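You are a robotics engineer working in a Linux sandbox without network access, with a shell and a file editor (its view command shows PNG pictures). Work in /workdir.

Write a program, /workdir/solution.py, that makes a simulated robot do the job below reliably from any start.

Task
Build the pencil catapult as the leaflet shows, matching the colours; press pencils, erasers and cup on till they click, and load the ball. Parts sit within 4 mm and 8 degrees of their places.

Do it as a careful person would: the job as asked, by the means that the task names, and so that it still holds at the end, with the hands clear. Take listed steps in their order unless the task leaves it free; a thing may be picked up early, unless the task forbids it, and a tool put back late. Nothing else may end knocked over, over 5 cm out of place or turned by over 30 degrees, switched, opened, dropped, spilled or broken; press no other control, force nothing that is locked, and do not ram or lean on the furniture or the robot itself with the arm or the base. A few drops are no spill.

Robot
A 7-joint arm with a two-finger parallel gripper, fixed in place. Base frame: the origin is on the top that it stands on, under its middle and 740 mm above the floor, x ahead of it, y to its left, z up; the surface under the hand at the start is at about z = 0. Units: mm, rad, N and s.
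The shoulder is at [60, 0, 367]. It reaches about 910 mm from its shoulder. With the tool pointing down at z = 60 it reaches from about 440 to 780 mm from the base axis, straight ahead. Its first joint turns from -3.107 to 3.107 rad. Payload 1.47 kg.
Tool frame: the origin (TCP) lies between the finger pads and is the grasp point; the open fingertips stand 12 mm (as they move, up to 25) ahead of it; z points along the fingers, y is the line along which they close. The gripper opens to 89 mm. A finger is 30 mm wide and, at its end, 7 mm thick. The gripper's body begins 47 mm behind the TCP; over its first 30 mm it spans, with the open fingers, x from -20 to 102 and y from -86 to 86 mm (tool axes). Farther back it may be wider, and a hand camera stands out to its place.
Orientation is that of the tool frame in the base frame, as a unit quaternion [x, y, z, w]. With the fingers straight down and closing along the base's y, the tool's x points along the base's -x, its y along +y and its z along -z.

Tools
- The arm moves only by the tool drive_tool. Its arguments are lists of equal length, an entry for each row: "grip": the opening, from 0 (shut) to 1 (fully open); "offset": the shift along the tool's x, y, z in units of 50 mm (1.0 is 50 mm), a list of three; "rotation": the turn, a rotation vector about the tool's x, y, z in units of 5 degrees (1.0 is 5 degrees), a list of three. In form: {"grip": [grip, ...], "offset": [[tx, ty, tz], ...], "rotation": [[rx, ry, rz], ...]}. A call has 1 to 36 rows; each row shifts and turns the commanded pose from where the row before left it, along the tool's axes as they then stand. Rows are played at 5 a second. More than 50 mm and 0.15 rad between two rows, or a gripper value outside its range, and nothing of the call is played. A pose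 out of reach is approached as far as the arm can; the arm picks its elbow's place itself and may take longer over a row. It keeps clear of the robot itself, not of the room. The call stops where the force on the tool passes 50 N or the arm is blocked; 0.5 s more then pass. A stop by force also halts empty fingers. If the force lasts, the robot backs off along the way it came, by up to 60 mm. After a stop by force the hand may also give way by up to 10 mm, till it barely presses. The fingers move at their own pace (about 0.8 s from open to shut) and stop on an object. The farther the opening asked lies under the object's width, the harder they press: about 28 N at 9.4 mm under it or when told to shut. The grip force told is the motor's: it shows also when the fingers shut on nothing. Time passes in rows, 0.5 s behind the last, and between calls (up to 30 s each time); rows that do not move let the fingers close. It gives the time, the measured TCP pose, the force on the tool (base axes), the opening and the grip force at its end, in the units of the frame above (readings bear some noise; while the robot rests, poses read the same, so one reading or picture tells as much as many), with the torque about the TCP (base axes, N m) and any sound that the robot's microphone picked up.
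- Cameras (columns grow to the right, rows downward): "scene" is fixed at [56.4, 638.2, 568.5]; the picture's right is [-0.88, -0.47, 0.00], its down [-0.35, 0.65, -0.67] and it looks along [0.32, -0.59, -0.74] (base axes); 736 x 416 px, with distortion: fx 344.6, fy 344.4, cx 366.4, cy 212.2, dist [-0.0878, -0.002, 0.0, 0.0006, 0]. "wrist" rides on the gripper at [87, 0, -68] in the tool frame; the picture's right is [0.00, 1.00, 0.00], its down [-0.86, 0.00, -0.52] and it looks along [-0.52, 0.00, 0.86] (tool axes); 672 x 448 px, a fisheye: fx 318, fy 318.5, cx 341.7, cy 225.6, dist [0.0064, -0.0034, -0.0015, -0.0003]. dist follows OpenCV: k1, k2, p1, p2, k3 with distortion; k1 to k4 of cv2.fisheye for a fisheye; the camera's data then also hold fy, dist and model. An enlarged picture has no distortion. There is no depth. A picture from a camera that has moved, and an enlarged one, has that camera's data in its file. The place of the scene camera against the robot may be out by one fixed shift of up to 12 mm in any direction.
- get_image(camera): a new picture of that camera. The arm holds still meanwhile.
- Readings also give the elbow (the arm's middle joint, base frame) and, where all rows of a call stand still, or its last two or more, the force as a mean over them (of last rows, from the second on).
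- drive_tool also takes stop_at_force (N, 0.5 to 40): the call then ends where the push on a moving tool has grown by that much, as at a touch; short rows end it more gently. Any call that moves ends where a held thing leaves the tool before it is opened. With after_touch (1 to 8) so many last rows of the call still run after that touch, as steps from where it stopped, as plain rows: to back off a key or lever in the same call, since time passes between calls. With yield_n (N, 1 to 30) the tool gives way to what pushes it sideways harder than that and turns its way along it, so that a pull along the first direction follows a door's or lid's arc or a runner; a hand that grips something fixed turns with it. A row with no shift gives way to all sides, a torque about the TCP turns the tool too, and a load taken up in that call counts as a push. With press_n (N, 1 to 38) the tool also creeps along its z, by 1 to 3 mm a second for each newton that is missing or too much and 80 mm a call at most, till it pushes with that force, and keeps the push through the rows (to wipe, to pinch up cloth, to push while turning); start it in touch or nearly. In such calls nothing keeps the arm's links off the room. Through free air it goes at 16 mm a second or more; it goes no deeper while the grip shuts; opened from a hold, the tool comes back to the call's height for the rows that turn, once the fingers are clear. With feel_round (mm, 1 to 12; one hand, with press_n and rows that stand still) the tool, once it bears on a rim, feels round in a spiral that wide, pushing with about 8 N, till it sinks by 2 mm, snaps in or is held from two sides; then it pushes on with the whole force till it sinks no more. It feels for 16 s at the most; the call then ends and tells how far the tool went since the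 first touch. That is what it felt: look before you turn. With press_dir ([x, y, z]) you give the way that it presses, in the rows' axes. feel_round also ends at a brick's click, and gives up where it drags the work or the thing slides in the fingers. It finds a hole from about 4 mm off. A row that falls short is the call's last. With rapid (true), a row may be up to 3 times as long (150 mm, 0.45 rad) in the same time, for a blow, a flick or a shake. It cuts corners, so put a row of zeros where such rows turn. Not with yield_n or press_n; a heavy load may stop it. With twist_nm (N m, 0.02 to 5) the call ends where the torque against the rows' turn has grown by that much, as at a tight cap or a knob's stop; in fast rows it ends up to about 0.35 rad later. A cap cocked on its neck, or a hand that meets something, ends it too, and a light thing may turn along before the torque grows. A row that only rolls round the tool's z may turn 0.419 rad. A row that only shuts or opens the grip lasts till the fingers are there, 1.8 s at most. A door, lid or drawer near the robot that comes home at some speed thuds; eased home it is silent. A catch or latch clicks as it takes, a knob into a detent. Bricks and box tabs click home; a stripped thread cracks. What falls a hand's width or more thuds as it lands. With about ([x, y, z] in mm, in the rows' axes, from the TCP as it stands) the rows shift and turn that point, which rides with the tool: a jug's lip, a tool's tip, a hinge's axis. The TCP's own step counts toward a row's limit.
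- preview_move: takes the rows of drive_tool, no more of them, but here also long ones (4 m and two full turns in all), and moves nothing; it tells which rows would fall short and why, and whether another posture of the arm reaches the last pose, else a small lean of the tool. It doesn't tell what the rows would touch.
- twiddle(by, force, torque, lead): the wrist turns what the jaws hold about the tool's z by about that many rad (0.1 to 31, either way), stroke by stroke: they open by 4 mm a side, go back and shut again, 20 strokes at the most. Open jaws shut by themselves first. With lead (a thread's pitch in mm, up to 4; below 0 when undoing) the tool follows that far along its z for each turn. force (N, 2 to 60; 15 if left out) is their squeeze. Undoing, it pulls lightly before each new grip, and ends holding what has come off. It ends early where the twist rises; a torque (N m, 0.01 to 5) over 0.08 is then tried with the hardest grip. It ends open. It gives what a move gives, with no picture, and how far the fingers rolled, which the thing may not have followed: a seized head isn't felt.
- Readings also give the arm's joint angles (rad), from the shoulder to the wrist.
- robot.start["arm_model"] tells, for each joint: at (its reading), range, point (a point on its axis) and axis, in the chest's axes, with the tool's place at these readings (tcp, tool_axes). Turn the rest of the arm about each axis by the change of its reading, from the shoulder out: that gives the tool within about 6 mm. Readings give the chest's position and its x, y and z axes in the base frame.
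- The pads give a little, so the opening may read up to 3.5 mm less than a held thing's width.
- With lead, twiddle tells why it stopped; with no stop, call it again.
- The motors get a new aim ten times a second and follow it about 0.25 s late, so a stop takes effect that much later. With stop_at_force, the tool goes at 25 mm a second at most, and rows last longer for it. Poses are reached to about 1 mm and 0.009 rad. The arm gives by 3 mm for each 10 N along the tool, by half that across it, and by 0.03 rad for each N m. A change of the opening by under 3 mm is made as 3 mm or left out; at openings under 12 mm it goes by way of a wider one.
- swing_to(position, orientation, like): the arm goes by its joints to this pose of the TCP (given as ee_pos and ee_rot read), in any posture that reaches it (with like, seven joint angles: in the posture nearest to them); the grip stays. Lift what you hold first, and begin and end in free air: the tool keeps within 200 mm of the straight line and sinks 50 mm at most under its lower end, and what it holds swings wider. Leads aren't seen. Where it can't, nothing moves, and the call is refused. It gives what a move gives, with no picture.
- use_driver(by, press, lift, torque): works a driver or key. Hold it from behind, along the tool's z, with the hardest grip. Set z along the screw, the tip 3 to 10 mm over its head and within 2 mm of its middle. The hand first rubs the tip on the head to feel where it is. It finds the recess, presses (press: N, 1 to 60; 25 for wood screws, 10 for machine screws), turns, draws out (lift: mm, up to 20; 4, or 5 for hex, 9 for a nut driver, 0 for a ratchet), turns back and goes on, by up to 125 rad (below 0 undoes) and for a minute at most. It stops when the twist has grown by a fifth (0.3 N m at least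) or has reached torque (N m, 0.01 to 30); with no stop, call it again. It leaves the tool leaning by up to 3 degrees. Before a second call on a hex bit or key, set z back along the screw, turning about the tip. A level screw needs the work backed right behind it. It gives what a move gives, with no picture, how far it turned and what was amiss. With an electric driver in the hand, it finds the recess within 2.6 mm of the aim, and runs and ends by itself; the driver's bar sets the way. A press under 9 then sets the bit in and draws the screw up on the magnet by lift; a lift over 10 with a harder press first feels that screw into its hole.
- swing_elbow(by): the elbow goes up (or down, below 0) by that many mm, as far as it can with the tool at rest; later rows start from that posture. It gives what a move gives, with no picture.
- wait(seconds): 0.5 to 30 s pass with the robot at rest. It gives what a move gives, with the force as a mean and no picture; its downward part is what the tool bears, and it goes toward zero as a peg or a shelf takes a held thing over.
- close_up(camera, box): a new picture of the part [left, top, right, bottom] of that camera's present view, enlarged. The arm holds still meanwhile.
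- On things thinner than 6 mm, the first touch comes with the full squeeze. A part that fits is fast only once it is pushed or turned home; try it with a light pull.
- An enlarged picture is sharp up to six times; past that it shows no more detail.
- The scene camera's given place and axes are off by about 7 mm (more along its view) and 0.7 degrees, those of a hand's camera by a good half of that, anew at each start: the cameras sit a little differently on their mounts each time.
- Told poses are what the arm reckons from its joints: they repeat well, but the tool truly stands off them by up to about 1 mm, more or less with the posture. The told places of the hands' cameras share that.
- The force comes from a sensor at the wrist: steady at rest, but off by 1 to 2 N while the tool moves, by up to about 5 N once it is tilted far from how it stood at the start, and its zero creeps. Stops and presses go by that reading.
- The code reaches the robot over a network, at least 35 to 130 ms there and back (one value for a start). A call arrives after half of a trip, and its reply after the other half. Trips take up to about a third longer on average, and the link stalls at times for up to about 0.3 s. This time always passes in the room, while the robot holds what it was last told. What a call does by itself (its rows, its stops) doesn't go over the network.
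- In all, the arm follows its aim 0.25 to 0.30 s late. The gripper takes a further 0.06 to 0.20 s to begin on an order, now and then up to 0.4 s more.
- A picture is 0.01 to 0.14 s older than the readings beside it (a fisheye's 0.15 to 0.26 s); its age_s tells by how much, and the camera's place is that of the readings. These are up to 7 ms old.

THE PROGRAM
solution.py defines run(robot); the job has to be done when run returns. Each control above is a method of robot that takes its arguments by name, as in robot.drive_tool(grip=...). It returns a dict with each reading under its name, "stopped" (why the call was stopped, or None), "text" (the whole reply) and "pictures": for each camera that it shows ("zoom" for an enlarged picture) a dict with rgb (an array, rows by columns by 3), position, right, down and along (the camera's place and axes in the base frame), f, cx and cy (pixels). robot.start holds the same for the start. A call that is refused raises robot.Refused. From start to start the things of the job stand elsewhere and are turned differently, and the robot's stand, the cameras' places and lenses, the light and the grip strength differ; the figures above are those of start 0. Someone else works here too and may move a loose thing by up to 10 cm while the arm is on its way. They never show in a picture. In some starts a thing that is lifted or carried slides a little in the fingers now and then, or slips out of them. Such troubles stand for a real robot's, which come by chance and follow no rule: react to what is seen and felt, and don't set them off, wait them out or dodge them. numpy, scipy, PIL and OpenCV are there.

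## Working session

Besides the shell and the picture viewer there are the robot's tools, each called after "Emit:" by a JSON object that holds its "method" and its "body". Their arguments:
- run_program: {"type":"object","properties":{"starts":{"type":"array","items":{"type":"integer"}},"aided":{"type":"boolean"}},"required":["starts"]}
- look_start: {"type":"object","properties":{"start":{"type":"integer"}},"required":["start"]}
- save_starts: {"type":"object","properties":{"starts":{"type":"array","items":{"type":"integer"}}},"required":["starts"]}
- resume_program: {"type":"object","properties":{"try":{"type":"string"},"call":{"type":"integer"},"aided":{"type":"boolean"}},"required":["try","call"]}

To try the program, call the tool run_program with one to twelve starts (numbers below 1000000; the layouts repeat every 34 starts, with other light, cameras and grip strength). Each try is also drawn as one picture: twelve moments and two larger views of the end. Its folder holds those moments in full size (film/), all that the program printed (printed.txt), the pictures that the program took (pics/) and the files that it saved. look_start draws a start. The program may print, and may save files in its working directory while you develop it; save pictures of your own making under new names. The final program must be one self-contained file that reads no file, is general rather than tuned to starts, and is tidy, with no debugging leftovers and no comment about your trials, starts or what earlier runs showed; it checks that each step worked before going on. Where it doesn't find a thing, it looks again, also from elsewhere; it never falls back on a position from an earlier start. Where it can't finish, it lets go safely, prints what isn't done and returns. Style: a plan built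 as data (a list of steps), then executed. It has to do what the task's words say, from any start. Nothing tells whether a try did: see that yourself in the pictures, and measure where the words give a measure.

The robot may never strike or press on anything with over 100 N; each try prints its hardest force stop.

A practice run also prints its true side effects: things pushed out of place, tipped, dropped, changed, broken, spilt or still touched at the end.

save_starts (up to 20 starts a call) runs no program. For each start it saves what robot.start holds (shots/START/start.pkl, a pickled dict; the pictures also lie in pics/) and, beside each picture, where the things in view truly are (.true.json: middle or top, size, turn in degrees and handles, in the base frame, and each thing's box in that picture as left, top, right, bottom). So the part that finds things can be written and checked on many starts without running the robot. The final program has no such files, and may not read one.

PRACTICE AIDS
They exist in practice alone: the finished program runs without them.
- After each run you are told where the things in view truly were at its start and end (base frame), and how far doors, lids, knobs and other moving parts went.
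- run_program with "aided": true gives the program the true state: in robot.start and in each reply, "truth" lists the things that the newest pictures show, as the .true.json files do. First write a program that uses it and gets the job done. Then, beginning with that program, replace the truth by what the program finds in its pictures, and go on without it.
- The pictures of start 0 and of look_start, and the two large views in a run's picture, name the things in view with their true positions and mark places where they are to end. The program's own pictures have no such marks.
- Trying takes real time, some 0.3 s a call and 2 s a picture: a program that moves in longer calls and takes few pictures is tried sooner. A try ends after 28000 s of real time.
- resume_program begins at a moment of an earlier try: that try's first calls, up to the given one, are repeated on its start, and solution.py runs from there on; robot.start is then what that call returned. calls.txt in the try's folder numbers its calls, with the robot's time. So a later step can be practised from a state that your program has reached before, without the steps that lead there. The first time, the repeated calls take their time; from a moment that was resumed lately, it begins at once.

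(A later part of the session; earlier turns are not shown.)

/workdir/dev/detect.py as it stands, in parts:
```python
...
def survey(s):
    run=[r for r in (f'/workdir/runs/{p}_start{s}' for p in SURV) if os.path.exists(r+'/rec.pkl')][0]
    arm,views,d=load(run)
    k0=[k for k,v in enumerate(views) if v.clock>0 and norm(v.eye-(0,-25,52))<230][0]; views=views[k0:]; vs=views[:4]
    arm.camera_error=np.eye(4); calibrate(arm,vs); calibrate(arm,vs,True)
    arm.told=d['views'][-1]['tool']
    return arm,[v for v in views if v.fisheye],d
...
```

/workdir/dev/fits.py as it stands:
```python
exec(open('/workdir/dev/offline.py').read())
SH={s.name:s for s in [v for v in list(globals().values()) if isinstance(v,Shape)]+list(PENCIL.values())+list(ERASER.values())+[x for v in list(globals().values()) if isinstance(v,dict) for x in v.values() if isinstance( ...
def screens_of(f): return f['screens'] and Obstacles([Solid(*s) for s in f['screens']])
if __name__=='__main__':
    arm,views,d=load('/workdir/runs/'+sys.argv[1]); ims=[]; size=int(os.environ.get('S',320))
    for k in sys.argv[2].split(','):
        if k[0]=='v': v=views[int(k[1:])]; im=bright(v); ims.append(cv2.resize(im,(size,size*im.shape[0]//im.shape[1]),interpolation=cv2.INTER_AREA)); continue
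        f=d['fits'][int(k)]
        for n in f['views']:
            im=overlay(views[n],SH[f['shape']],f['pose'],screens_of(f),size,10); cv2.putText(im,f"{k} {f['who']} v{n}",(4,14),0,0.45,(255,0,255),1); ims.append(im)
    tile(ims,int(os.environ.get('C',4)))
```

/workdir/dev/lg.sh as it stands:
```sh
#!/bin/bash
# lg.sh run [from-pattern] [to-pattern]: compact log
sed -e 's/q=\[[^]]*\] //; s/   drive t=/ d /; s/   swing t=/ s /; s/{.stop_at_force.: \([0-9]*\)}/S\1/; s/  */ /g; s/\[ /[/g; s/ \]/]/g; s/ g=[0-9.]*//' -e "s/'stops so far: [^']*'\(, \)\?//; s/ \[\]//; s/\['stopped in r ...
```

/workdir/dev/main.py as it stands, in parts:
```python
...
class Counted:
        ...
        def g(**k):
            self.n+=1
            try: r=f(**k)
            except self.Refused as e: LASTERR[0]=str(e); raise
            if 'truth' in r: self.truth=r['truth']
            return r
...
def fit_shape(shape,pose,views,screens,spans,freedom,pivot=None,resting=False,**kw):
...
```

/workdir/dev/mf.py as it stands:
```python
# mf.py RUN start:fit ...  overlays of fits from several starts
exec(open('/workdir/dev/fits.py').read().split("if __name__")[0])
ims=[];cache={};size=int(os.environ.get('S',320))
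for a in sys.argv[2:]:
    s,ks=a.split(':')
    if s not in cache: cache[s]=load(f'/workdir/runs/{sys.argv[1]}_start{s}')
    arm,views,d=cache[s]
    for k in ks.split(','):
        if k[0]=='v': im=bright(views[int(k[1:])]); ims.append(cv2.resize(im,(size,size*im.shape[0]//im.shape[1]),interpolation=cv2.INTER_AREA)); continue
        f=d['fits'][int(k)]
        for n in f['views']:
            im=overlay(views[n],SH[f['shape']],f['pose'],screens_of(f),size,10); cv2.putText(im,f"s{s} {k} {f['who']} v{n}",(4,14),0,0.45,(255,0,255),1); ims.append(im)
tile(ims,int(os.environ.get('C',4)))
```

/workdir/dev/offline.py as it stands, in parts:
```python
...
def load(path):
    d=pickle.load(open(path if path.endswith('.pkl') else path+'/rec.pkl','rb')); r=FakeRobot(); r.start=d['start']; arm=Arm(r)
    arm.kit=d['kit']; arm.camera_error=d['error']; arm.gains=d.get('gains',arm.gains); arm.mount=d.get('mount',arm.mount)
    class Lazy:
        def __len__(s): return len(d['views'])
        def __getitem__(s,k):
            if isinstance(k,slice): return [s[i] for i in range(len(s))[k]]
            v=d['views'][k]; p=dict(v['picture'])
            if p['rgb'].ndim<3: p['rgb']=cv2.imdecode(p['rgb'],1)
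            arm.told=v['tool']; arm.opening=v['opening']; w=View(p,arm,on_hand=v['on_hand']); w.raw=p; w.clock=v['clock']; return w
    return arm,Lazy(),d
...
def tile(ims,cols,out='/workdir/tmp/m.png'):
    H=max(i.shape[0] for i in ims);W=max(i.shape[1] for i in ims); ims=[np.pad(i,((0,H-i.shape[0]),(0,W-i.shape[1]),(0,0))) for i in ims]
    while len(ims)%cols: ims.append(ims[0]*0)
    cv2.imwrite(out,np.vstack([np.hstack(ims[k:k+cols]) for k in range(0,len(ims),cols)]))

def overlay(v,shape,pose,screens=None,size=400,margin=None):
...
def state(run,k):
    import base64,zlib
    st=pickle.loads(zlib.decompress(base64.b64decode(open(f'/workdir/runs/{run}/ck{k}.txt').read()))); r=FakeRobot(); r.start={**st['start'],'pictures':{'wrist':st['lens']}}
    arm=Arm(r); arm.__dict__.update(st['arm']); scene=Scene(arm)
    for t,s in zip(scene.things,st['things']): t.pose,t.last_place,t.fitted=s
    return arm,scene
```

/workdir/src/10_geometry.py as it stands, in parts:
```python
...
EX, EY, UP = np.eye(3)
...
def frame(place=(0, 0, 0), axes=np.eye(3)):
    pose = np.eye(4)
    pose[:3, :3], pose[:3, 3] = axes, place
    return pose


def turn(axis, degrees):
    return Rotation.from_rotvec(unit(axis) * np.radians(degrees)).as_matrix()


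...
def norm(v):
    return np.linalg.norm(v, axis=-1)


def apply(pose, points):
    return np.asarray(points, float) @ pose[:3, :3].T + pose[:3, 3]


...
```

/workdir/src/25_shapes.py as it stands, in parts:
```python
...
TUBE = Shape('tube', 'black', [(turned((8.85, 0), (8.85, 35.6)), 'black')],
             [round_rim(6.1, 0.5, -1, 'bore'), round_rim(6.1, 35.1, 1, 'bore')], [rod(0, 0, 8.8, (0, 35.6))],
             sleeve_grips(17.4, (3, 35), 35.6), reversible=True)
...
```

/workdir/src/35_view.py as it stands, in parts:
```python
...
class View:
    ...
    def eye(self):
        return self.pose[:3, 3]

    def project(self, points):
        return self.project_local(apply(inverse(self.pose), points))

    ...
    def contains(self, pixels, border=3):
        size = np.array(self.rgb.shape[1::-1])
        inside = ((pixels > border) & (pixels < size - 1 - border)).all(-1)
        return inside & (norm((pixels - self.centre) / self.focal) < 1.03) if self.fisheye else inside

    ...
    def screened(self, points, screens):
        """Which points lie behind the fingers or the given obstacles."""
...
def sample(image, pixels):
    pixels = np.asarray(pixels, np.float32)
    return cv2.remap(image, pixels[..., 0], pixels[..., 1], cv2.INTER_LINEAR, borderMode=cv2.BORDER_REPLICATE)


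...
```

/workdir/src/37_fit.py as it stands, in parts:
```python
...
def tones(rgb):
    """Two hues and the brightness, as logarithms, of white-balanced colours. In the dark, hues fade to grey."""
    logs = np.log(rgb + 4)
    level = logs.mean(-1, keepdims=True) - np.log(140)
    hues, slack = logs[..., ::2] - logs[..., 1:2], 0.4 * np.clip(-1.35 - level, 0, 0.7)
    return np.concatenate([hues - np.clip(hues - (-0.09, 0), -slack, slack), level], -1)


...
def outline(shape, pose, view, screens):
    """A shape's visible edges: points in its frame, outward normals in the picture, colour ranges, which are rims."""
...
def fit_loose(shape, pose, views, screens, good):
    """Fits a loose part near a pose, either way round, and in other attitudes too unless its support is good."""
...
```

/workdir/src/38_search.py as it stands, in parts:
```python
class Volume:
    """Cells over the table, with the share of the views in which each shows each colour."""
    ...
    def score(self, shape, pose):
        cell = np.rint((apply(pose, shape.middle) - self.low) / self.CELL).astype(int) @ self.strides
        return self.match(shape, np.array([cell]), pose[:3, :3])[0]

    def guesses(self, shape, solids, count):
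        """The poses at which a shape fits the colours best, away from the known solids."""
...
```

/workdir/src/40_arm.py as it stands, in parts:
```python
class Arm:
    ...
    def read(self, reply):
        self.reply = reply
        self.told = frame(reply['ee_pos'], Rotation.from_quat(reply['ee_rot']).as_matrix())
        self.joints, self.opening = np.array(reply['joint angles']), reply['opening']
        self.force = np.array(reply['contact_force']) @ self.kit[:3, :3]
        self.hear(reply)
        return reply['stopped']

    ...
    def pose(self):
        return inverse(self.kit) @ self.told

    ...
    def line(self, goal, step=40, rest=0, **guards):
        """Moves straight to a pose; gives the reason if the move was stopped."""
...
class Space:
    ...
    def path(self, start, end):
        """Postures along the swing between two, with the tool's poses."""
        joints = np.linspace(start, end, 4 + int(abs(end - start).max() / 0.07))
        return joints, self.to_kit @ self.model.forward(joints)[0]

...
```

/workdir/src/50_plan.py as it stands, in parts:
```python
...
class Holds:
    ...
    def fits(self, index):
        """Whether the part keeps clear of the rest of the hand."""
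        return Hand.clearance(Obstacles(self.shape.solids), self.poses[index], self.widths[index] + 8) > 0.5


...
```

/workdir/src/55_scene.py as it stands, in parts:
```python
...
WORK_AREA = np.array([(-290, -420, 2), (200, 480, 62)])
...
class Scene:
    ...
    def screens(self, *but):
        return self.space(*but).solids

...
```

View /workdir/runs/024_start48/film.png

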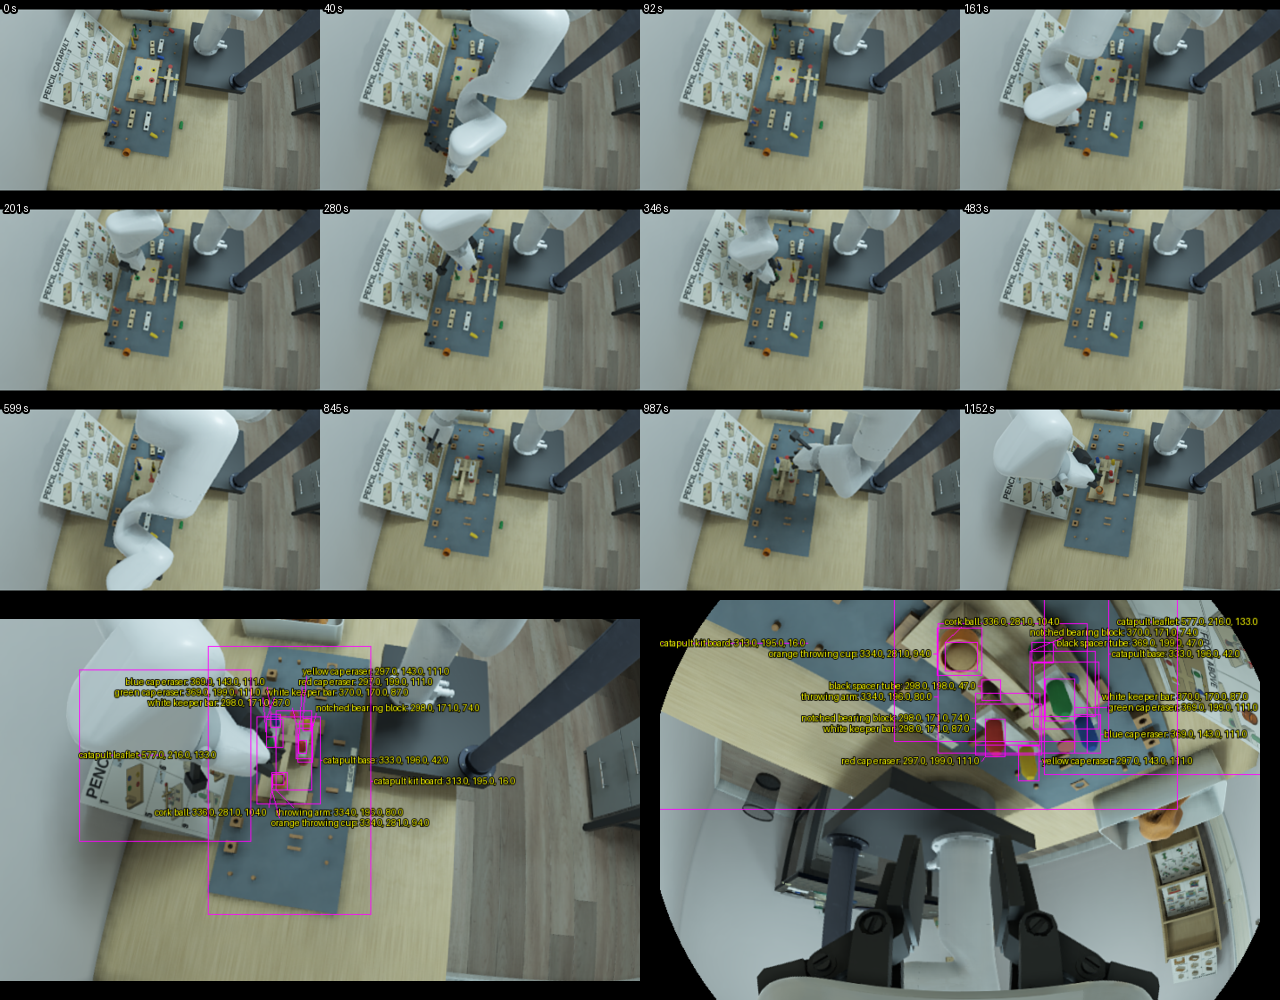

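```bash
cd /workdir; python3 - <<'EOF'
import json,glob
for s in range(20):
    T={}
    for f in glob.glob(f'shots/{s}/pics/*.true.json'):
        for t in json.load(open(f))['things']: T[t['name']]=t
    b=T.get('catapult base'); 
    if not b: print(s,'no base', end=' | '); 
    p=T.get('red jumbo pencil'); o=(p['centre'][0]-95,p['centre'][1]-180) if p else (0,0)
    print(s,[(n[:16],[round(t['centre'][0]-o[0]),round(t['centre'][1]-o[1])],round(t.get('turn',t.get('turned',0)))) for n,t in T.items() if not any(k in n for k in('tube','pencil','eraser','block','keeper','ball','cup','arm'))])
EOF
W=170 dev/lg.sh 024_start48 "tube on the red" "block on blue" | grep -v "^ s " | grep -v "measure tube.*sup=0.[0-6]" | cut -c1-190 | tail -n +22 | head -50; grep -m3 "^kit" runs/024_start48/log.txt; S=320 C=4 python3 dev/mf.py 024 48:37,79,v85,v88,v79,v63
```

```text
0 no base | 0 []
1 no base | 1 []
2 no base | 2 []
3 no base | 3 []
4 no base | 4 []
5 no base | 5 []
6 no base | 6 []
7 no base | 7 []
8 no base | 8 []
9 no base | 9 []
10 no base | 10 []
11 no base | 11 []
12 no base | 12 []
13 no base | 13 []
14 no base | 14 []
15 no base | 15 []
16 no base | 16 []
17 no base | 17 []
18 no base | 18 []
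19 no base | 19 []
 fit#96 measure tube v[90, 92] sup=0.83/0.82 n=88 d=[-0. 0.06 -0.] [0.26 -0. 0.01] at [34.54 -359.38 2.15]
 plan tube at [34. -355. 19.] axis [-0.04 0.24 0.97] c=4.3 op=32.4 pick z[-0. 0.01 -1.] place z[0.22 -0.13 -0.97] x[0.84 -0.48 0.26] held [-9. -0. 43.] 1.6s
 d 528.3 [92.6 -341.8 138.5] F=[0. 0. 0.8] op=32.0 
 d 529.7 [33.1 -350.7 103.7] F=[0.3 -0.3 0.7] op=32.0 
 plan tube at [34. -350. 28.] axis [-0. 0.38 0.93] c=2.4 op=32.4 pick z[-0. 0.14 -0.99] place z[0.43 -0.25 -0.87] x[0.75 -0.43 0.5] held [-13. -0. 34.] 2.0s
 d 534.3 [93.8 -347.1 131.9] F=[-0.1 -0.1 0.6] op=32.0 
 d 535.6 [33.8 -348.3 97.2] F=[0.2 0. 0.7] op=32.0 
 plan tube at [31. -350. 29.] axis [0.16 0.37 0.91] c=2.5 op=32.4 pick z[-0.19 -0.12 -0.97] place z[0.07 -0.25 -0.97] x[0.25 -0.93 0.26] held [4. 0. 39.] 2.1s
 d 540.8 [36.4 -356.7 100.2] F=[-0.2 -0.2 0.6] op=32.0 
 d 542.2 [36.4 -356.7 100.2] F=[-0.2 -0.2 0.6] op=32.0 
 fit#137 measure tube v[99, 101] sup=0.77/0.77 n=90 d=[2.32 0. -0.74] [0.16 -8.02 3.26] at [33.6 -357.19 11.27]
 fit#138 measure tube v[99, 101] sup=0.78/0.78 n=88 d=[0.15 0.62 1.6] [-1.95 -0.22 0.1] at [33.82 -357.12 13.11]
 fit#139 measure tube v[99, 101] sup=0.85/0.85 n=90 d=[-0.42 -4.61 1.59] [-14.19 -1.24 0.] at [33.66 -359.47 2.14]
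 fit#156 measure tube v[99, 101] sup=0.85/0.85 n=88 d=[-0.06 0.04 0.04] [-0.03 -0.01 0.] at [33.6 -359.44 2.18]
 plan tube at [33. -355. 19.] axis [-0.02 0.25 0.97] c=3.9 op=32.4 pick z[-0. 0.01 -1.] place z[0.22 -0.13 -0.97] x[0.84 -0.48 0.26] held [-9. -0. 43.] 1.6s
 d 546.6 [92.3 -346. 138.5] F=[0.1 -0.1 0.7] op=32.0 
 d 548.1 [32.5 -351.3 103.4] F=[0.1 -0.2 0.6] op=32.0 
 plan tube at [31. -350. 29.] axis [0.18 0.38 0.91] c=2.4 op=32.4 pick z[-0.21 0.13 -0.97] place z[0.43 -0.25 -0.87] x[0.75 -0.43 0.5] held [-13. 0. 34.] 1.9s
 d 552.9 [95.2 -346.4 131.3] F=[-0.7 -0.1 0.6] op=32.0 
 d 554.3 [34.6 -348.2 97.4] F=[-0.4 -0. 0.4] op=32.0 
 d 555.9 [34.2 -349. 95.2] F=[-0.4 -0.5 0.9] op=32.0 
 d 558.6 S6 [34.6 -348.9 46.] F=[-0.5 -0.1 0.4] op=32.0 
 d 559.8 [34.6 -348.8 46.] F=[-0.3 -0.1 0.8] op=16.4 
 d 561.4 S20 [34.2 -348.3 68.1] F=[-0.6 -0. 0.4] op=16.4 
 d 562.2 [35. -348.9 95.4] F=[-0.5 -0. 0.5] op=16.4 
 swing REFUSED [0.18 0.1 0.21 2.44 1.16 0.11 -1.37] [1.12 0.27 0.16 2.43 2.29 -0.77 -0.62] it found no way there; nothing moved
 fit#197 measure_hold tube v[108] sup=0.29/0.29 n=35 d=[-0.36 -0.03 -0.52] [-0.01 0.42 -0.01] at [-36.26 3.46 140.75]
 fit#198 measure_hold tube v[108] sup=0.88/0.88 n=33 d=[2.86 -0.18 -4.32] [0.04 22.17 0.02] at [-27.58 -1.34 146.8]
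 TROUBLE the tube has slid too far in the fingers
 fit#199 measure_hold tube v[109] sup=0.91/0.91 n=33 d=[0.01 -0.11 -0.07] [0.02 0.08 0.] at [-27.53 -1.23 146.88]
 fit#200 measure_hold tube v[109] sup=0.90/0.90 n=33 d=[0.13 -0.11 -0.19] [0.02 0.03 0.] at [-27.5 -1.25 147.03]
 swing REFUSED [1.08 0.27 0.2 2.44 2.28 -0.78 -0.61] [1.46 0.7 -0.14 1.83 0.18 0.49 -0.11] it found no way there; nothing moved
 swing REFUSED [1.08 0.27 0.2 2.44 2.28 -0.78 -0.61] [1.27 0.48 0.03 2.13 1.23 -0.14 -0.36] it found no way there; nothing moved
 fit#201 measure_hold tube v[110] sup=0.75/0.75 n=34 d=[0.3 0.57 0.43] [-0.01 0.12 -0.] at [-124.42 384.88 57.19]
 fit#202 measure_hold tube v[110] sup=0.60/0.60 n=33 d=[1.29 0.03 0.04] [-0.05 -2.92 -0.01] at [-124.95 384.92 57.72]
 d 579.8 [-125.3 382.3 75.] F=[-0.2 0.4 0.9] op=16.4 
 d 582.1 S6 [-125.7 382. 42.4] F=[0.1 0. 0.7] op=16.4 
 d 584.2 S3 [-125.8 383. 31.8] F=[-0.1 -0.6 3.4] op=16.4 
 d 585.0 [-125.9 382.8 31.8] F=[0. -0.1 1.4] op=16.4 
 d 586.1 [-125.9 382.8 31.7] F=[0. 0. 0.7] op=26.0 
 d 587.6 [-125.7 382.3 89.9] F=[-0. 0.1 0.5] op=26.0 
 plan tube at [-125. 385. 16.] axis [0. -0. 1.] c=3.6 op=32.4 pick z[0.07 -0.25 -0.97] place z[0.07 -0.25 -0.97] x[-0.25 0.93 -0.26] held [-4. 0. 39.] 4.7s
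 fit#203 measure tube v[111, 112] sup=0.98/0.97 n=114 d=[1.09 0.95 1.8] [-0.09 -0. 0.] at [-123.93 386.3 -0.]
 d 603.1 [-128.9 399.3 94.7] F=[0.7 -0.4 0.9] op=32.0 
 d 604.0 [-128. 400.2 96.9] F=[0.3 -0.4 0.8] op=32.0 
 d 607.0 S6 [-127.7 400.4 36.9] F=[0.4 -0.5 0.8] op=32.0 
 d 608.3 [-127.7 400.2 36.8] F=[0.4 -0.5 0.9] op=17.6 
 d 609.8 S20 [-127.5 399.7 58.4] F=[0.5 -0.4 0.5] op=17.6 
 d 611.5 [-127.7 399.9 95.4] F=[0.4 -0.3 0.6] op=17.6 
 fit#204 measure_hold tube v[113] sup=0.98/0.98 n=46 d=[0.09 0.88 0.8] [-0.1 1.23 0.03] at [-35.5 4.21 138.89]
kit [333.52 195.9   -0.1 ] [ 3.09  0.09 -3.26] [0.96 0.84 0.79] missing ['tube']
```

View /workdir/tmp/m.png

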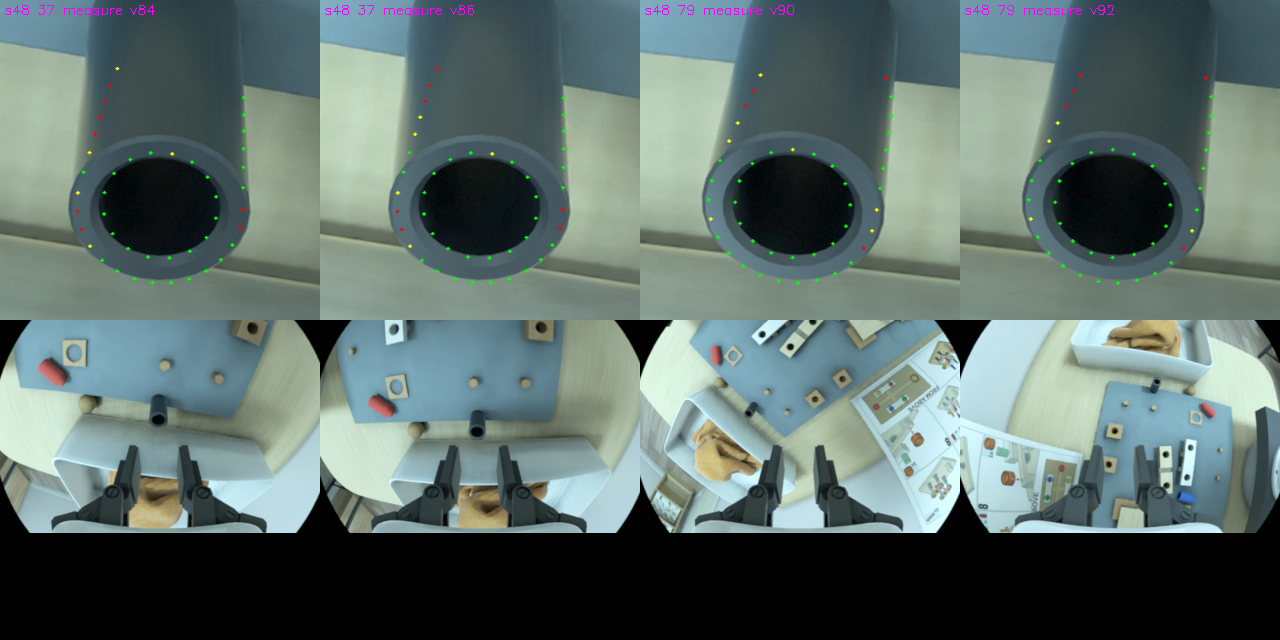

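```bash
cd /workdir; cat src/38_search.py; sed -n 20,45p dev/detect.py; grep "search v" runs/024_start48/log.txt | head -3
```

```text
class Volume:
    """Cells over the table, with the share of the views in which each shows each colour."""
    CELL = 3

    def __init__(self, views, solids, low, high):
        self.low = np.array(low, float)
        self.size = ((high - self.low) // self.CELL + 1).astype(int)
        self.strides = np.array([1, self.size[0], self.size[0] * self.size[1]])
        self.cells = np.indices(self.size[::-1]).reshape(3, -1)[::-1].T
        self.points = (self.low + self.cells * self.CELL).astype(np.float32)
        self.votes = {colour: np.zeros(len(self.cells), np.float32) for colour in COLOURS}
        seen, obstacles = np.full(len(self.cells), 2e-6, np.float32), Obstacles(solids)
        for view in views:
            distance = norm(self.points - view.eye)
            some = np.flatnonzero(distance < 560)
            pixels = view.project(self.points[some])
            inside = view.contains(pixels)
            some, (x, y) = some[inside], np.rint(pixels[inside]).astype(int).T
            visible = distance[some] < self.depths(view, obstacles)[y // 4, x // 4] + 1
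            some, x, y = some[visible], x[visible], y[visible]
            weight = distance[some] ** -2
            seen[some] += weight
            tone = tones(view.rgb * view.arm.gains).astype(np.float32)
            for colour, ranges in COLOURS.items():
                low, high = np.transpose(ranges) + np.outer([-1, 1], [0.03, 0.04, 0.1])
                self.votes[colour][some] += weight * (cv2.inRange(tone, low, high)[y, x] > 0)
        for votes in self.votes.values():
            votes /= seen

    @staticmethod
    def depths(view, obstacles):
        """For every fourth pixel, the distance to the first known thing; 0 on the fingers."""
        rows, columns = np.mgrid[1.5:view.rgb.shape[0]:4, 1.5:view.rgb.shape[1]:4]
        ends = view.eye + 600 * view.rays(np.c_[columns.ravel(), rows.ravel()])
        depths = 600 * obstacles.free_share(view.eye, ends) * ~view.screened(ends, None)
        return cv2.erode(depths.reshape(rows.shape), np.ones((2, 2)))

    @staticmethod
    @functools.cache
    def template(shape):
        """Points about the shape's middle that should show a colour, or not: (points, colour, weight)."""
        lattice = np.random.default_rng(0).uniform(shape.corners.min(0) - 8, shape.corners.max(0) + 8, (20000, 3))
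        depth = Obstacles(shape.solids).distances(lattice).min(0)
        groups, inside = [(lattice[(depth > 4) & (depth < 8)][:50], shape.colour, -0.7)], depth < -1.3
        holes = [rim.path.mean(0) for rim in shape.rims if shape.spins == 2 and len(rim.path) > 2]
        for x, y, _ in holes:
            inside &= norm(lattice[:, :2] - (x, y)) > 9
        for colour in {colour for _, colour in shape.hulls}:
            within = [((lattice > c.min(0)) & (lattice < c.max(0))).all(1) for c, own in shape.hulls if own == colour]
            groups.append((lattice[inside & np.any(within, 0)][:40], colour, 1 if colour == shape.colour else 0.3))
        for x, y, z in holes:
            groups += [(circle(2.5, z, 5, x, y), 'hole', 0.3), (circle(9, z, 8, x, y), 'hole', -0.3)]
        return [(points - shape.middle, colour, weight) for points, colour, weight in groups]

    @staticmethod
    def attitudes(shape):
        """The ways in which a shape can stand, lie or lean."""
        if shape is BALL:
            return [np.eye(3)]
        if not shape.round:
            return [turn(UP, yaw) @ turn(EX, roll) for yaw in range(0, 360 // shape.spins, 12)
                    for roll in (0, 90, 180, 270)[:4 - 2 * shape.reversible]]
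        leans = [turn(UP, yaw) @ turn(EY, lean) for yaw in range(0, 360, 15)
                 for lean in (90, 68, 40, 112, 140)[:5 - 2 * shape.reversible]]
        return [np.eye(3), turn(EY, 180)][:2 - shape.reversible] + leans

    def match(self, shape, cells, axes):
        return sum(weight * self.votes[colour].take(
            cells[:, None] + np.rint(points @ axes.T / self.CELL).astype(int) @ self.strides, mode='clip').mean(1)
            for points, colour, weight in self.template(shape))

    def score(self, shape, pose):
        cell = np.rint((apply(pose, shape.middle) - self.low) / self.CELL).astype(int) @ self.strides
        return self.match(shape, np.array([cell]), pose[:3, :3])[0]

    def guesses(self, shape, solids, count):
        """The poses at which a shape fits the colours best, away from the known solids."""
        votes = self.votes[shape.colour]
        seeds = np.flatnonzero((votes > 0.45) & (self.cells.sum(1) % 2 == 0))
        if len(seeds) > 6000:
            seeds = seeds[(self.cells[seeds, 0] % 2 == 0) & (self.points[seeds, 2] < 42)]
        if not len(seeds):
            return []
        obstacles = Obstacles(solids)
        seeds = seeds[obstacles.distances(self.points[seeds]).min(0) > 2]
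        floors = floor_height(self.points[seeds])
        rise = np.where(obstacles.distances(self.points[seeds]).min(0) < self.points[seeds, 2] - floors - 1, 99, 4)
        found = []
        for axes in self.attitudes(shape):
            bottoms = self.points[seeds, 2] + ((shape.corners - shape.middle) @ axes[2]).min()
            some = seeds[(bottoms > -3) & (bottoms - floors > -3 - 20 * (0.1 < abs(axes[2, 2]) < 0.9)) & (bottoms - floors < rise)]
            score = self.match(shape, some, axes)
            found += [(score[k], self.points[some[k]], axes) for k in np.argsort(-score)[:60] if score[k] > 0.2]
        chosen = []
        for _, place, axes in sorted(found, key=lambda option: -option[0]):
            near = [other for at, other in chosen if norm(at - place) < 16]
            main = 2 if shape.round else 0
            if len(near) < 2 and all(angle(other[:, main], axes[:, main]) > 35
                                     or angle(other[:, 2], axes[:, 2]) > 35 for other in near):
                chosen.append((place, axes))
            if len(chosen) == count:
                break
        standing = [grounded(shape, place, np.eye(3)) for place, axes in chosen if shape.round and axes[2, 2] < 1]
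        return [frame(place - axes @ shape.middle, axes) for place, axes in chosen] + standing


def detect(s):
    arm,views,d=survey(s); scene=Scene(arm); t=time.time()
    scene.search(views[:11],*WORK_AREA); m1=[t.shape.name for t in scene.missing()]
    if m1 and len(views)>11: scene.search(views[:18],*WORK_AREA)
    out=[]
    T=truth(s)
    for n,m,tt in T:
        c=[(norm(apply(arm.kit,x.place)+[0,0,0.7]-m),x) for x in scene.things if x.shape.name==n and x.pose is not None]
        e,x=min(c,key=lambda a:a[0]) if c else (99,None)
        if e>2.5 and not (n=='throwing arm' and e<6): out.append(f"{n}@{apply(inverse(arm.kit),m).round()} e={e:.1f}")
    sup={x:fit_shape(x.shape,x.pose,views[:11],scene.screens(x),(1.2,),(.3,.3,.3,1,1,1)).support for x in scene.things if x.pose is not None}; out+=[f'LOW {x.shape.name}{x.place.round()}{u:.2f}' for x,u in sup.items() if u<0.76]
    odd=[f'{x.shape.name}{x.place.round()}z{x.pose[2,2]:.2f}' for x in scene.things if x.pose is not None and (0.08<abs(x.pose[2,2])<0.98 or (x.pose[2,2]<-0.9 and not x.shape.reversible and x.shape is not BALL) or (not x.shape.round and abs(x.pose[2,2])<0.9))]
    print(s,f'{time.time()-t:.0f}s T{len(T)} miss1',m1,'miss2',[t.shape.name for t in scene.missing()],out,'ODD',odd,flush=True)
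    pickle.dump(dict(kit=arm.kit,error=arm.camera_error,things=[t.pose for t in scene.things]),open(f'/workdir/tmp/det{s}.pkl','wb'))
    return arm,views,scene
if __name__=='__main__':
    for s in sys.argv[1:]: detect(int(s))
  search v[2, 3, 4, 5, 6, 7, 8, 9, 10, 11, 12] 169.3s 
  search v[2, 3, 4, 5, 6, 7, 8, 9, 10, 11, 12, 13, 14, 15, 16, 17, 18, 19] 31.5s [('tube', None), ('tube', [115.0, -302.0, 29.0])]
  search v[60, 61, 62, 63, 64, 65, 66, 67] 10.0s [('tube', None)]
```

```bash
cd /workdir; cat > tmp/b.py <<'EOF'
exec(open('/workdir/dev/offline.py').read())
arm,views,d=load('/workdir/runs/024_start48'); _,scene=state('024_start48',0); scene.arm=arm
vs=views[2:20]; V=Volume(vs,scene.screens().solids,*WORK_AREA); scr=scene.screens(); ims=[]
for p in V.guesses(TUBE,scr.solids,10):
    if norm(apply(p,TUBE.middle)-(33,-344,29))<40:
        f=fit_shape(TUBE,p,vs,scr,(7,4,2,1.2),(6,6,4,15,15,15),resting=True); g=fit_loose(TUBE,f.pose,vs,scr,0.86)
        print(apply(p,TUBE.middle),p[:3,2],'->',apply(f.pose,TUBE.middle),f.pose[:3,2],f'{f.support:.2f} n{f.count} {V.score(TUBE,f.pose):.2f} | {g.support:.2f}',apply(g.pose,TUBE.middle),g.pose[:3,2])
p=frame((33,-344,11)); f=fit_shape(TUBE,p,vs,scr,(4,2,1.2),(6,6,4,15,15,15),resting=True); print(f.pose[:3,3],f.pose[:3,2],f.support,f.count,V.score(TUBE,f.pose))
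f=fit_shape(TUBE,p,vs,scr,(4,2,1.2),(6,6,4,15,15,15)); print(f.pose[:3,3],f.pose[:3,2],f.support,f.count,V.score(TUBE,f.pose))
for v in vs:
    if len(outline(TUBE,f.pose,v,scr)[0])>10 and norm(v.eye-(33,-344,29))<400: ims.append(overlay(v,TUBE,f.pose,scr,200,8))
tile(ims[:12],6)
EOF
python3 tmp/b.py
```

```text
[  34. -348.   32.] [0. 0. 1.] -> [  33.   -342.61   28.93] [ 0.01 -0.03  1.  ] 0.61 n485 0.44 | 0.60 [  32.99 -342.31   29.07] [ 0.01 -0.05  1.  ]
[  40. -351.   17.] [-0.56  0.32  0.77] -> [  32.98 -353.09   19.93] [0.02 0.4  0.92] 0.55 n394 0.48 | 0.59 [  31.5  -351.49   25.66] [0.11 0.4  0.91]
[  40.  -351.    17.8] [0. 0. 1.] -> [  31.5  -351.47   25.42] [0.11 0.4  0.91] 0.58 n416 0.48 | 0.59 [  32.98 -342.09   29.1 ] [ 0.01 -0.06  1.  ]
[  32.75 -342.01   11.14] [ 0.01 -0.03  1.  ] 0.6103374740408549 483 0.45302293
[  32.79 -338.16    9.87] [ 0.01 -0.16  0.99] 0.6369765238215663 441 0.48705247
```

View /workdir/tmp/m.png

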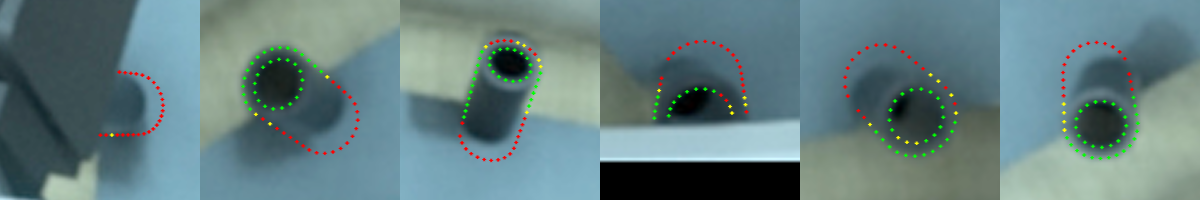

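```bash
cd /workdir; cat > tmp/b.py <<'EOF'
__name__='x'; exec(open('/workdir/dev/fits.py').read())
arm,views,d=load('/workdir/runs/024_start48'); ims=[]
for k in (37,57,77,137):
    f=d['fits'][k]; vs=[views[n] for n in f['views']]; scr=screens_of(f)
    for p in (frame((33,-344,11)),frame((35,-348,11))):
        g=fit_shape(TUBE,p,vs,scr,(7,4,2,1.2,.8),(6,6,4,15,15,15),resting=True); print(k,g.pose[:3,3],g.pose[:3,2],f'{g.support:.2f} {g.worst:.2f} {g.count}',[v.eye.round() for v in vs])
    g=fit_shape(TUBE,frame((33,-344,11)),vs,scr,(3,2,1.2,.8),(3,3,1,1,1,1)); print('  tight',g.pose[:3,3],g.pose[:3,2],f'{g.support:.2f}')
    if k<60: ims+=[overlay(v,TUBE,g.pose,scr,300,8) for v in vs]
tile(ims,4)
EOF
python3 tmp/b.py
```

```text
37 [  33.99 -343.88   11.06] [-0.    0.01  1.  ] 0.93 0.92 112 [array([  20., -262.,  157.]), array([  20., -262.,  157.])]
37 [  33.97 -343.88   11.06] [-0.    0.01  1.  ] 0.93 0.93 112 [array([  20., -262.,  157.]), array([  20., -262.,  157.])]
  tight [  34.05 -344.3    10.21] [-0. -0.  1.] 0.92
57 [  34.16 -343.86   11.05] [0.   0.01 1.  ] 0.97 0.96 115 [array([ 100., -264.,  209.]), array([  40., -263.,  174.])]
57 [  34.16 -343.86   11.05] [0.   0.01 1.  ] 0.97 0.96 115 [array([ 100., -264.,  209.]), array([  40., -263.,  174.])]
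  tight [  34.1  -344.27   10.16] [0. 0. 1.] 0.96
77 [  33.8  -344.01   11.07] [-0.    0.01  1.  ] 0.96 0.96 110 [array([  39., -261.,  160.]), array([  39., -261.,  160.])]
77 [  33.78 -344.04   11.07] [0.   0.01 1.  ] 0.96 0.96 110 [array([  39., -261.,  160.]), array([  39., -261.,  160.])]
  tight [  33.76 -344.4    10.29] [-0.  0.  1.] 0.95
137 [  33.88 -343.79   11.06] [0.   0.01 1.  ] 0.95 0.95 112 [array([  44., -260.,  159.]), array([  44., -260.,  159.])]
137 [  33.91 -343.78   11.06] [-0.    0.01  1.  ] 0.97 0.97 112 [array([  44., -260.,  159.]), array([  44., -260.,  159.])]
  tight [  33.84 -344.1    10.39] [-0.  0.  1.] 0.96
```

View /workdir/tmp/m.png

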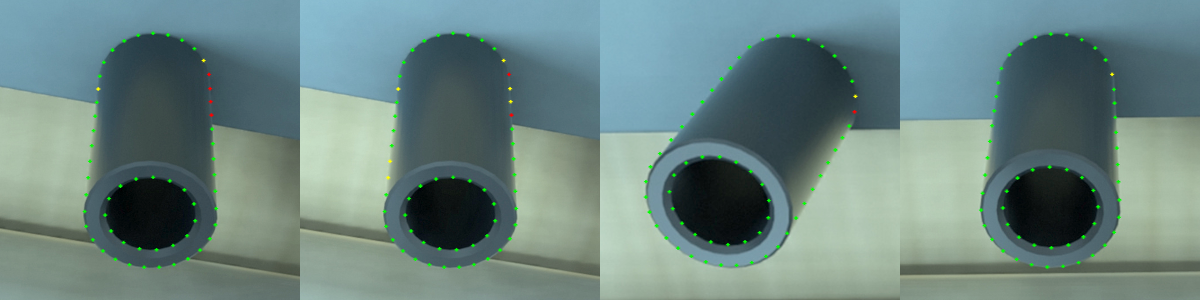

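```bash
cd /workdir; ls runs/024_start48/film; python3 - <<'EOF'
import cv2,glob,numpy as np
f=sorted(glob.glob('runs/024_start48/film/*'))
a=[cv2.imread(x) for x in f]; print([x.shape for x in a][:3])
g=sorted(glob.glob('runs/024_start37/film/*')); b=cv2.imread(g[0])
cv2.imwrite('tmp/m.png',np.vstack([np.hstack([a[0][:,:560],cv2.absdiff(a[0],a[9])[:,:560]*2]),np.hstack([b[:,:560],cv2.imread(sorted(glob.glob('runs/024_start14/film/*'))[0])[:,:560]])]))
EOF
```

```text
00_0s.png
01_40s.png
02_92s.png
03_161s.png
04_201s.png
05_280s.png
06_346s.png
07_483s.png
08_599s.png
09_845s.png
10_987s.png
11_1152s.png
[(400, 640, 3), (400, 640, 3), (400, 640, 3)]
```

View /workdir/tmp/m.png

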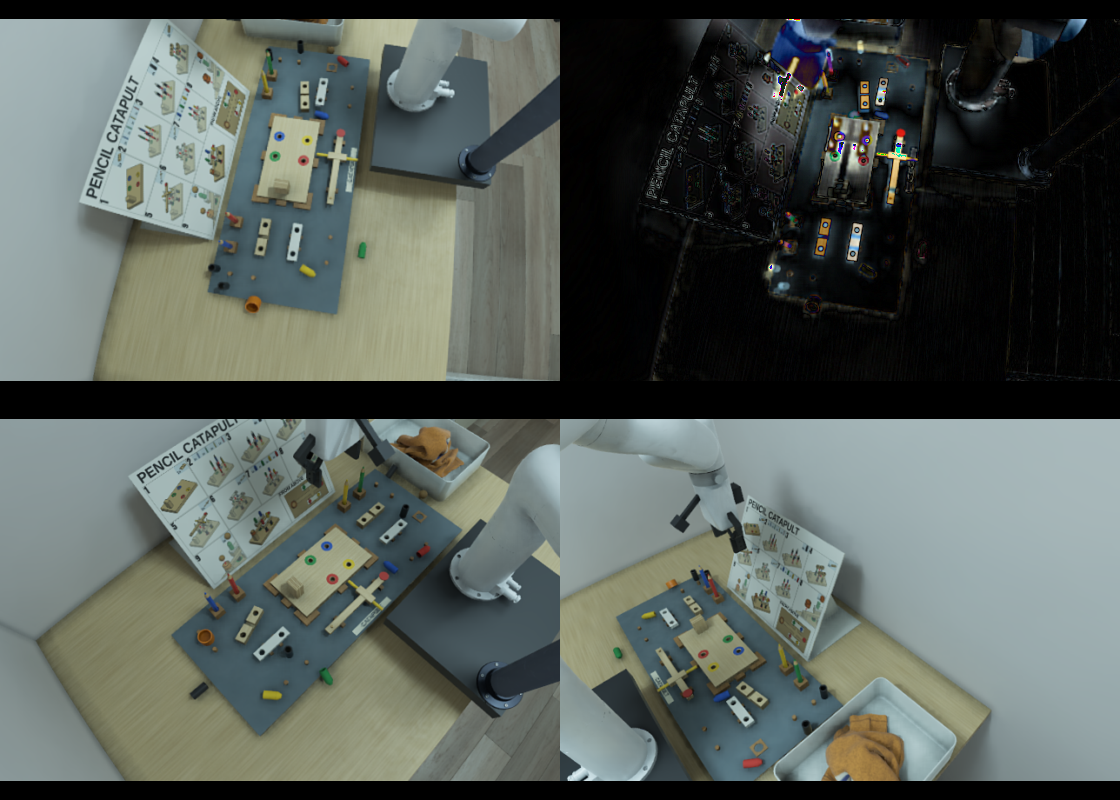

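```bash
cd /workdir; cat > tmp/b.py <<'EOF'
exec(open('/workdir/dev/offline.py').read())
ims=[];bins=[]
def ortho(vs,P):
    acc=np.zeros(P.shape[:2]+(3,)); W=np.zeros(P.shape[:2])+1e-12
    for v in vs:
        px=v.project(P.reshape(-1,3)); ok=(v.contains(px)&~v.screened(P.reshape(-1,3),None)).reshape(P.shape[:2])
        w=ok*(100/norm(P-v.eye))**8; acc+=sample(v.rgb,px.reshape(P.shape[:2]+(2,)))*w[...,None]; W+=w
    return np.ascontiguousarray((255*np.clip(acc/W[...,None]/200,0,1)**.8)[:,:,::-1].astype(np.uint8))
for s in range(19):
    run=[r for r in (f'/workdir/runs/{p}_start{s}' for p in ('023','021')) if os.path.exists(r+'/rec.pkl')][0]
    arm,views,d=load(run); vs=[v for v in views[0:14] if v.fisheye and v.clock>0]
    u,w=np.meshgrid(np.arange(280,-280,-2.2),np.arange(130,-20,-2.2)); P=apply(frame((154,0,0),turn(EY,28)),np.stack([0*u,u,w],-1).reshape(-1,3)).reshape(u.shape+(3,))
    im=ortho(vs,P); cv2.rectangle(im,(int(68/2.2),-5),(int(492/2.2),int(130/2.2)),(0,0,255),1); cv2.putText(im,str(s),(2,12),0,.45,(255,0,255),1)
    x,y=np.meshgrid(np.arange(-140,280,1.65),np.arange(-340,-470,-1.65)); b=ortho(vs,np.stack([x,y,0*x+88],-1)); cv2.rectangle(b,(int(66/1.65),int(44/1.65)),(int(347/1.65),200),(0,0,255),1)
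    ims.append(np.vstack([im[:,:254],b[:,:254]]))
tile(ims,5)
EOF
python3 tmp/b.py
```

```text
(no output)
```

View /workdir/tmp/m.png

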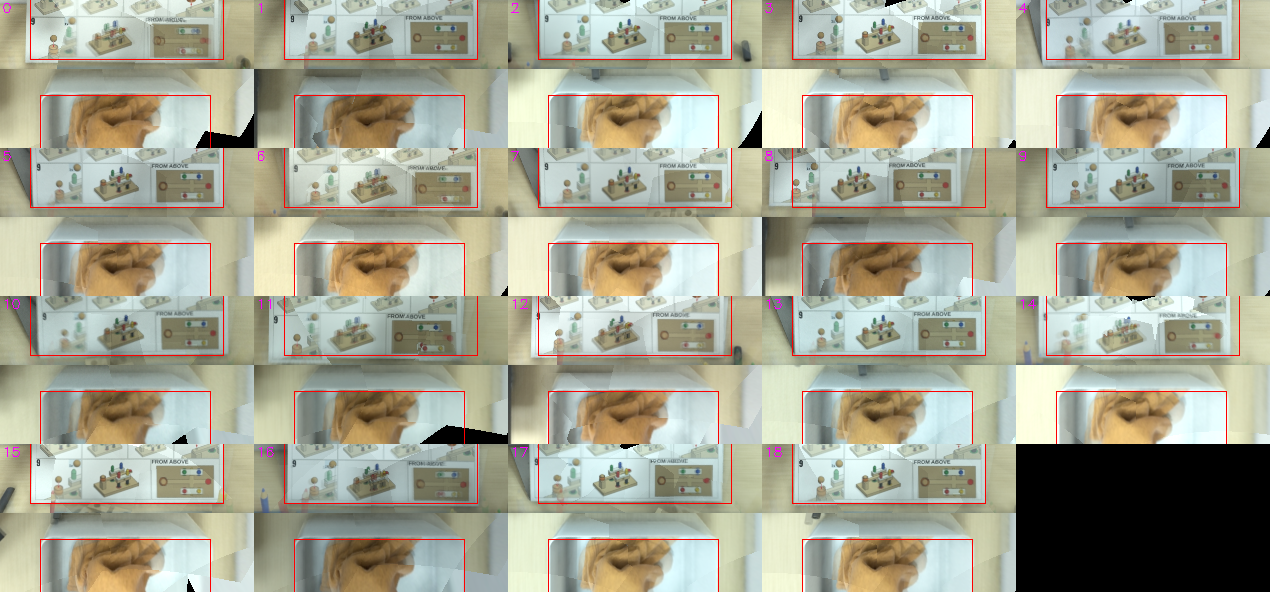

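```bash
cd /workdir; cat > tmp/c.py <<'EOF'
exec(open('/workdir/tmp/b.py').read().split('for s in range(19)')[0])
out=[]
for run in ('023_start13','021_start1'):
    arm,views,d=load('/workdir/runs/'+run); vs=[v for v in views[0:14] if v.fisheye and v.clock>0]
    u,w=np.meshgrid(np.arange(250,-250,-0.8),np.arange(330,-20,-0.8)); P=apply(frame((154,0,0),turn(EY,28)),np.stack([0*u,u,w],-1).reshape(-1,3)).reshape(u.shape+(3,))
    im=ortho(vs,P)
    for y in range(-200,201,50): cv2.line(im,(int((250-y)/.8),0),(int((250-y)/.8),8),(0,0,255))
    for z in range(0,301,50): cv2.line(im,(0,int((330-z)/.8)),(8,int((330-z)/.8)),(0,0,255))
    out.append(im)
    for y,z in ((-140,15),(-180,75),(-100,20),(-20,92),(100,10),(230,-10)):
        p=apply(frame((154,0,0),turn(EY,28)),np.array([[0,y,z]])); t=[tones(sample(v.rgb,v.project(p)[None])[0]*arm.gains)[0] for v in vs if v.contains(v.project(p))[0] and not v.screened(p,None)[0]]
        print(y,z,len(t),np.median(t,0) if t else '')
tile(out,2)
EOF
python3 tmp/c.py
```

```text
-140 15 4 [-0.01 -0.23 -0.52]
-180 75 4 [ 0.02 -0.29 -0.57]
-100 20 4 [ 0.02 -0.28 -0.57]
-20 92 5 [-0.09 -0.03  0.  ]
100 10 7 [-0.12 -0.03 -0.1 ]
230 -10 6 [-0.   -0.24 -0.26]
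-140 15 6 [-0.01 -0.23 -0.6 ]
-180 75 5 [ 0.04 -0.3  -0.69]
-100 20 6 [ 0.04 -0.28 -0.67]
-20 92 3 [-0.09 -0.01  0.13]
100 10 6 [-0.11 -0.03 -0.14]
230 -10 6 [ 0.01 -0.23 -0.18]
```

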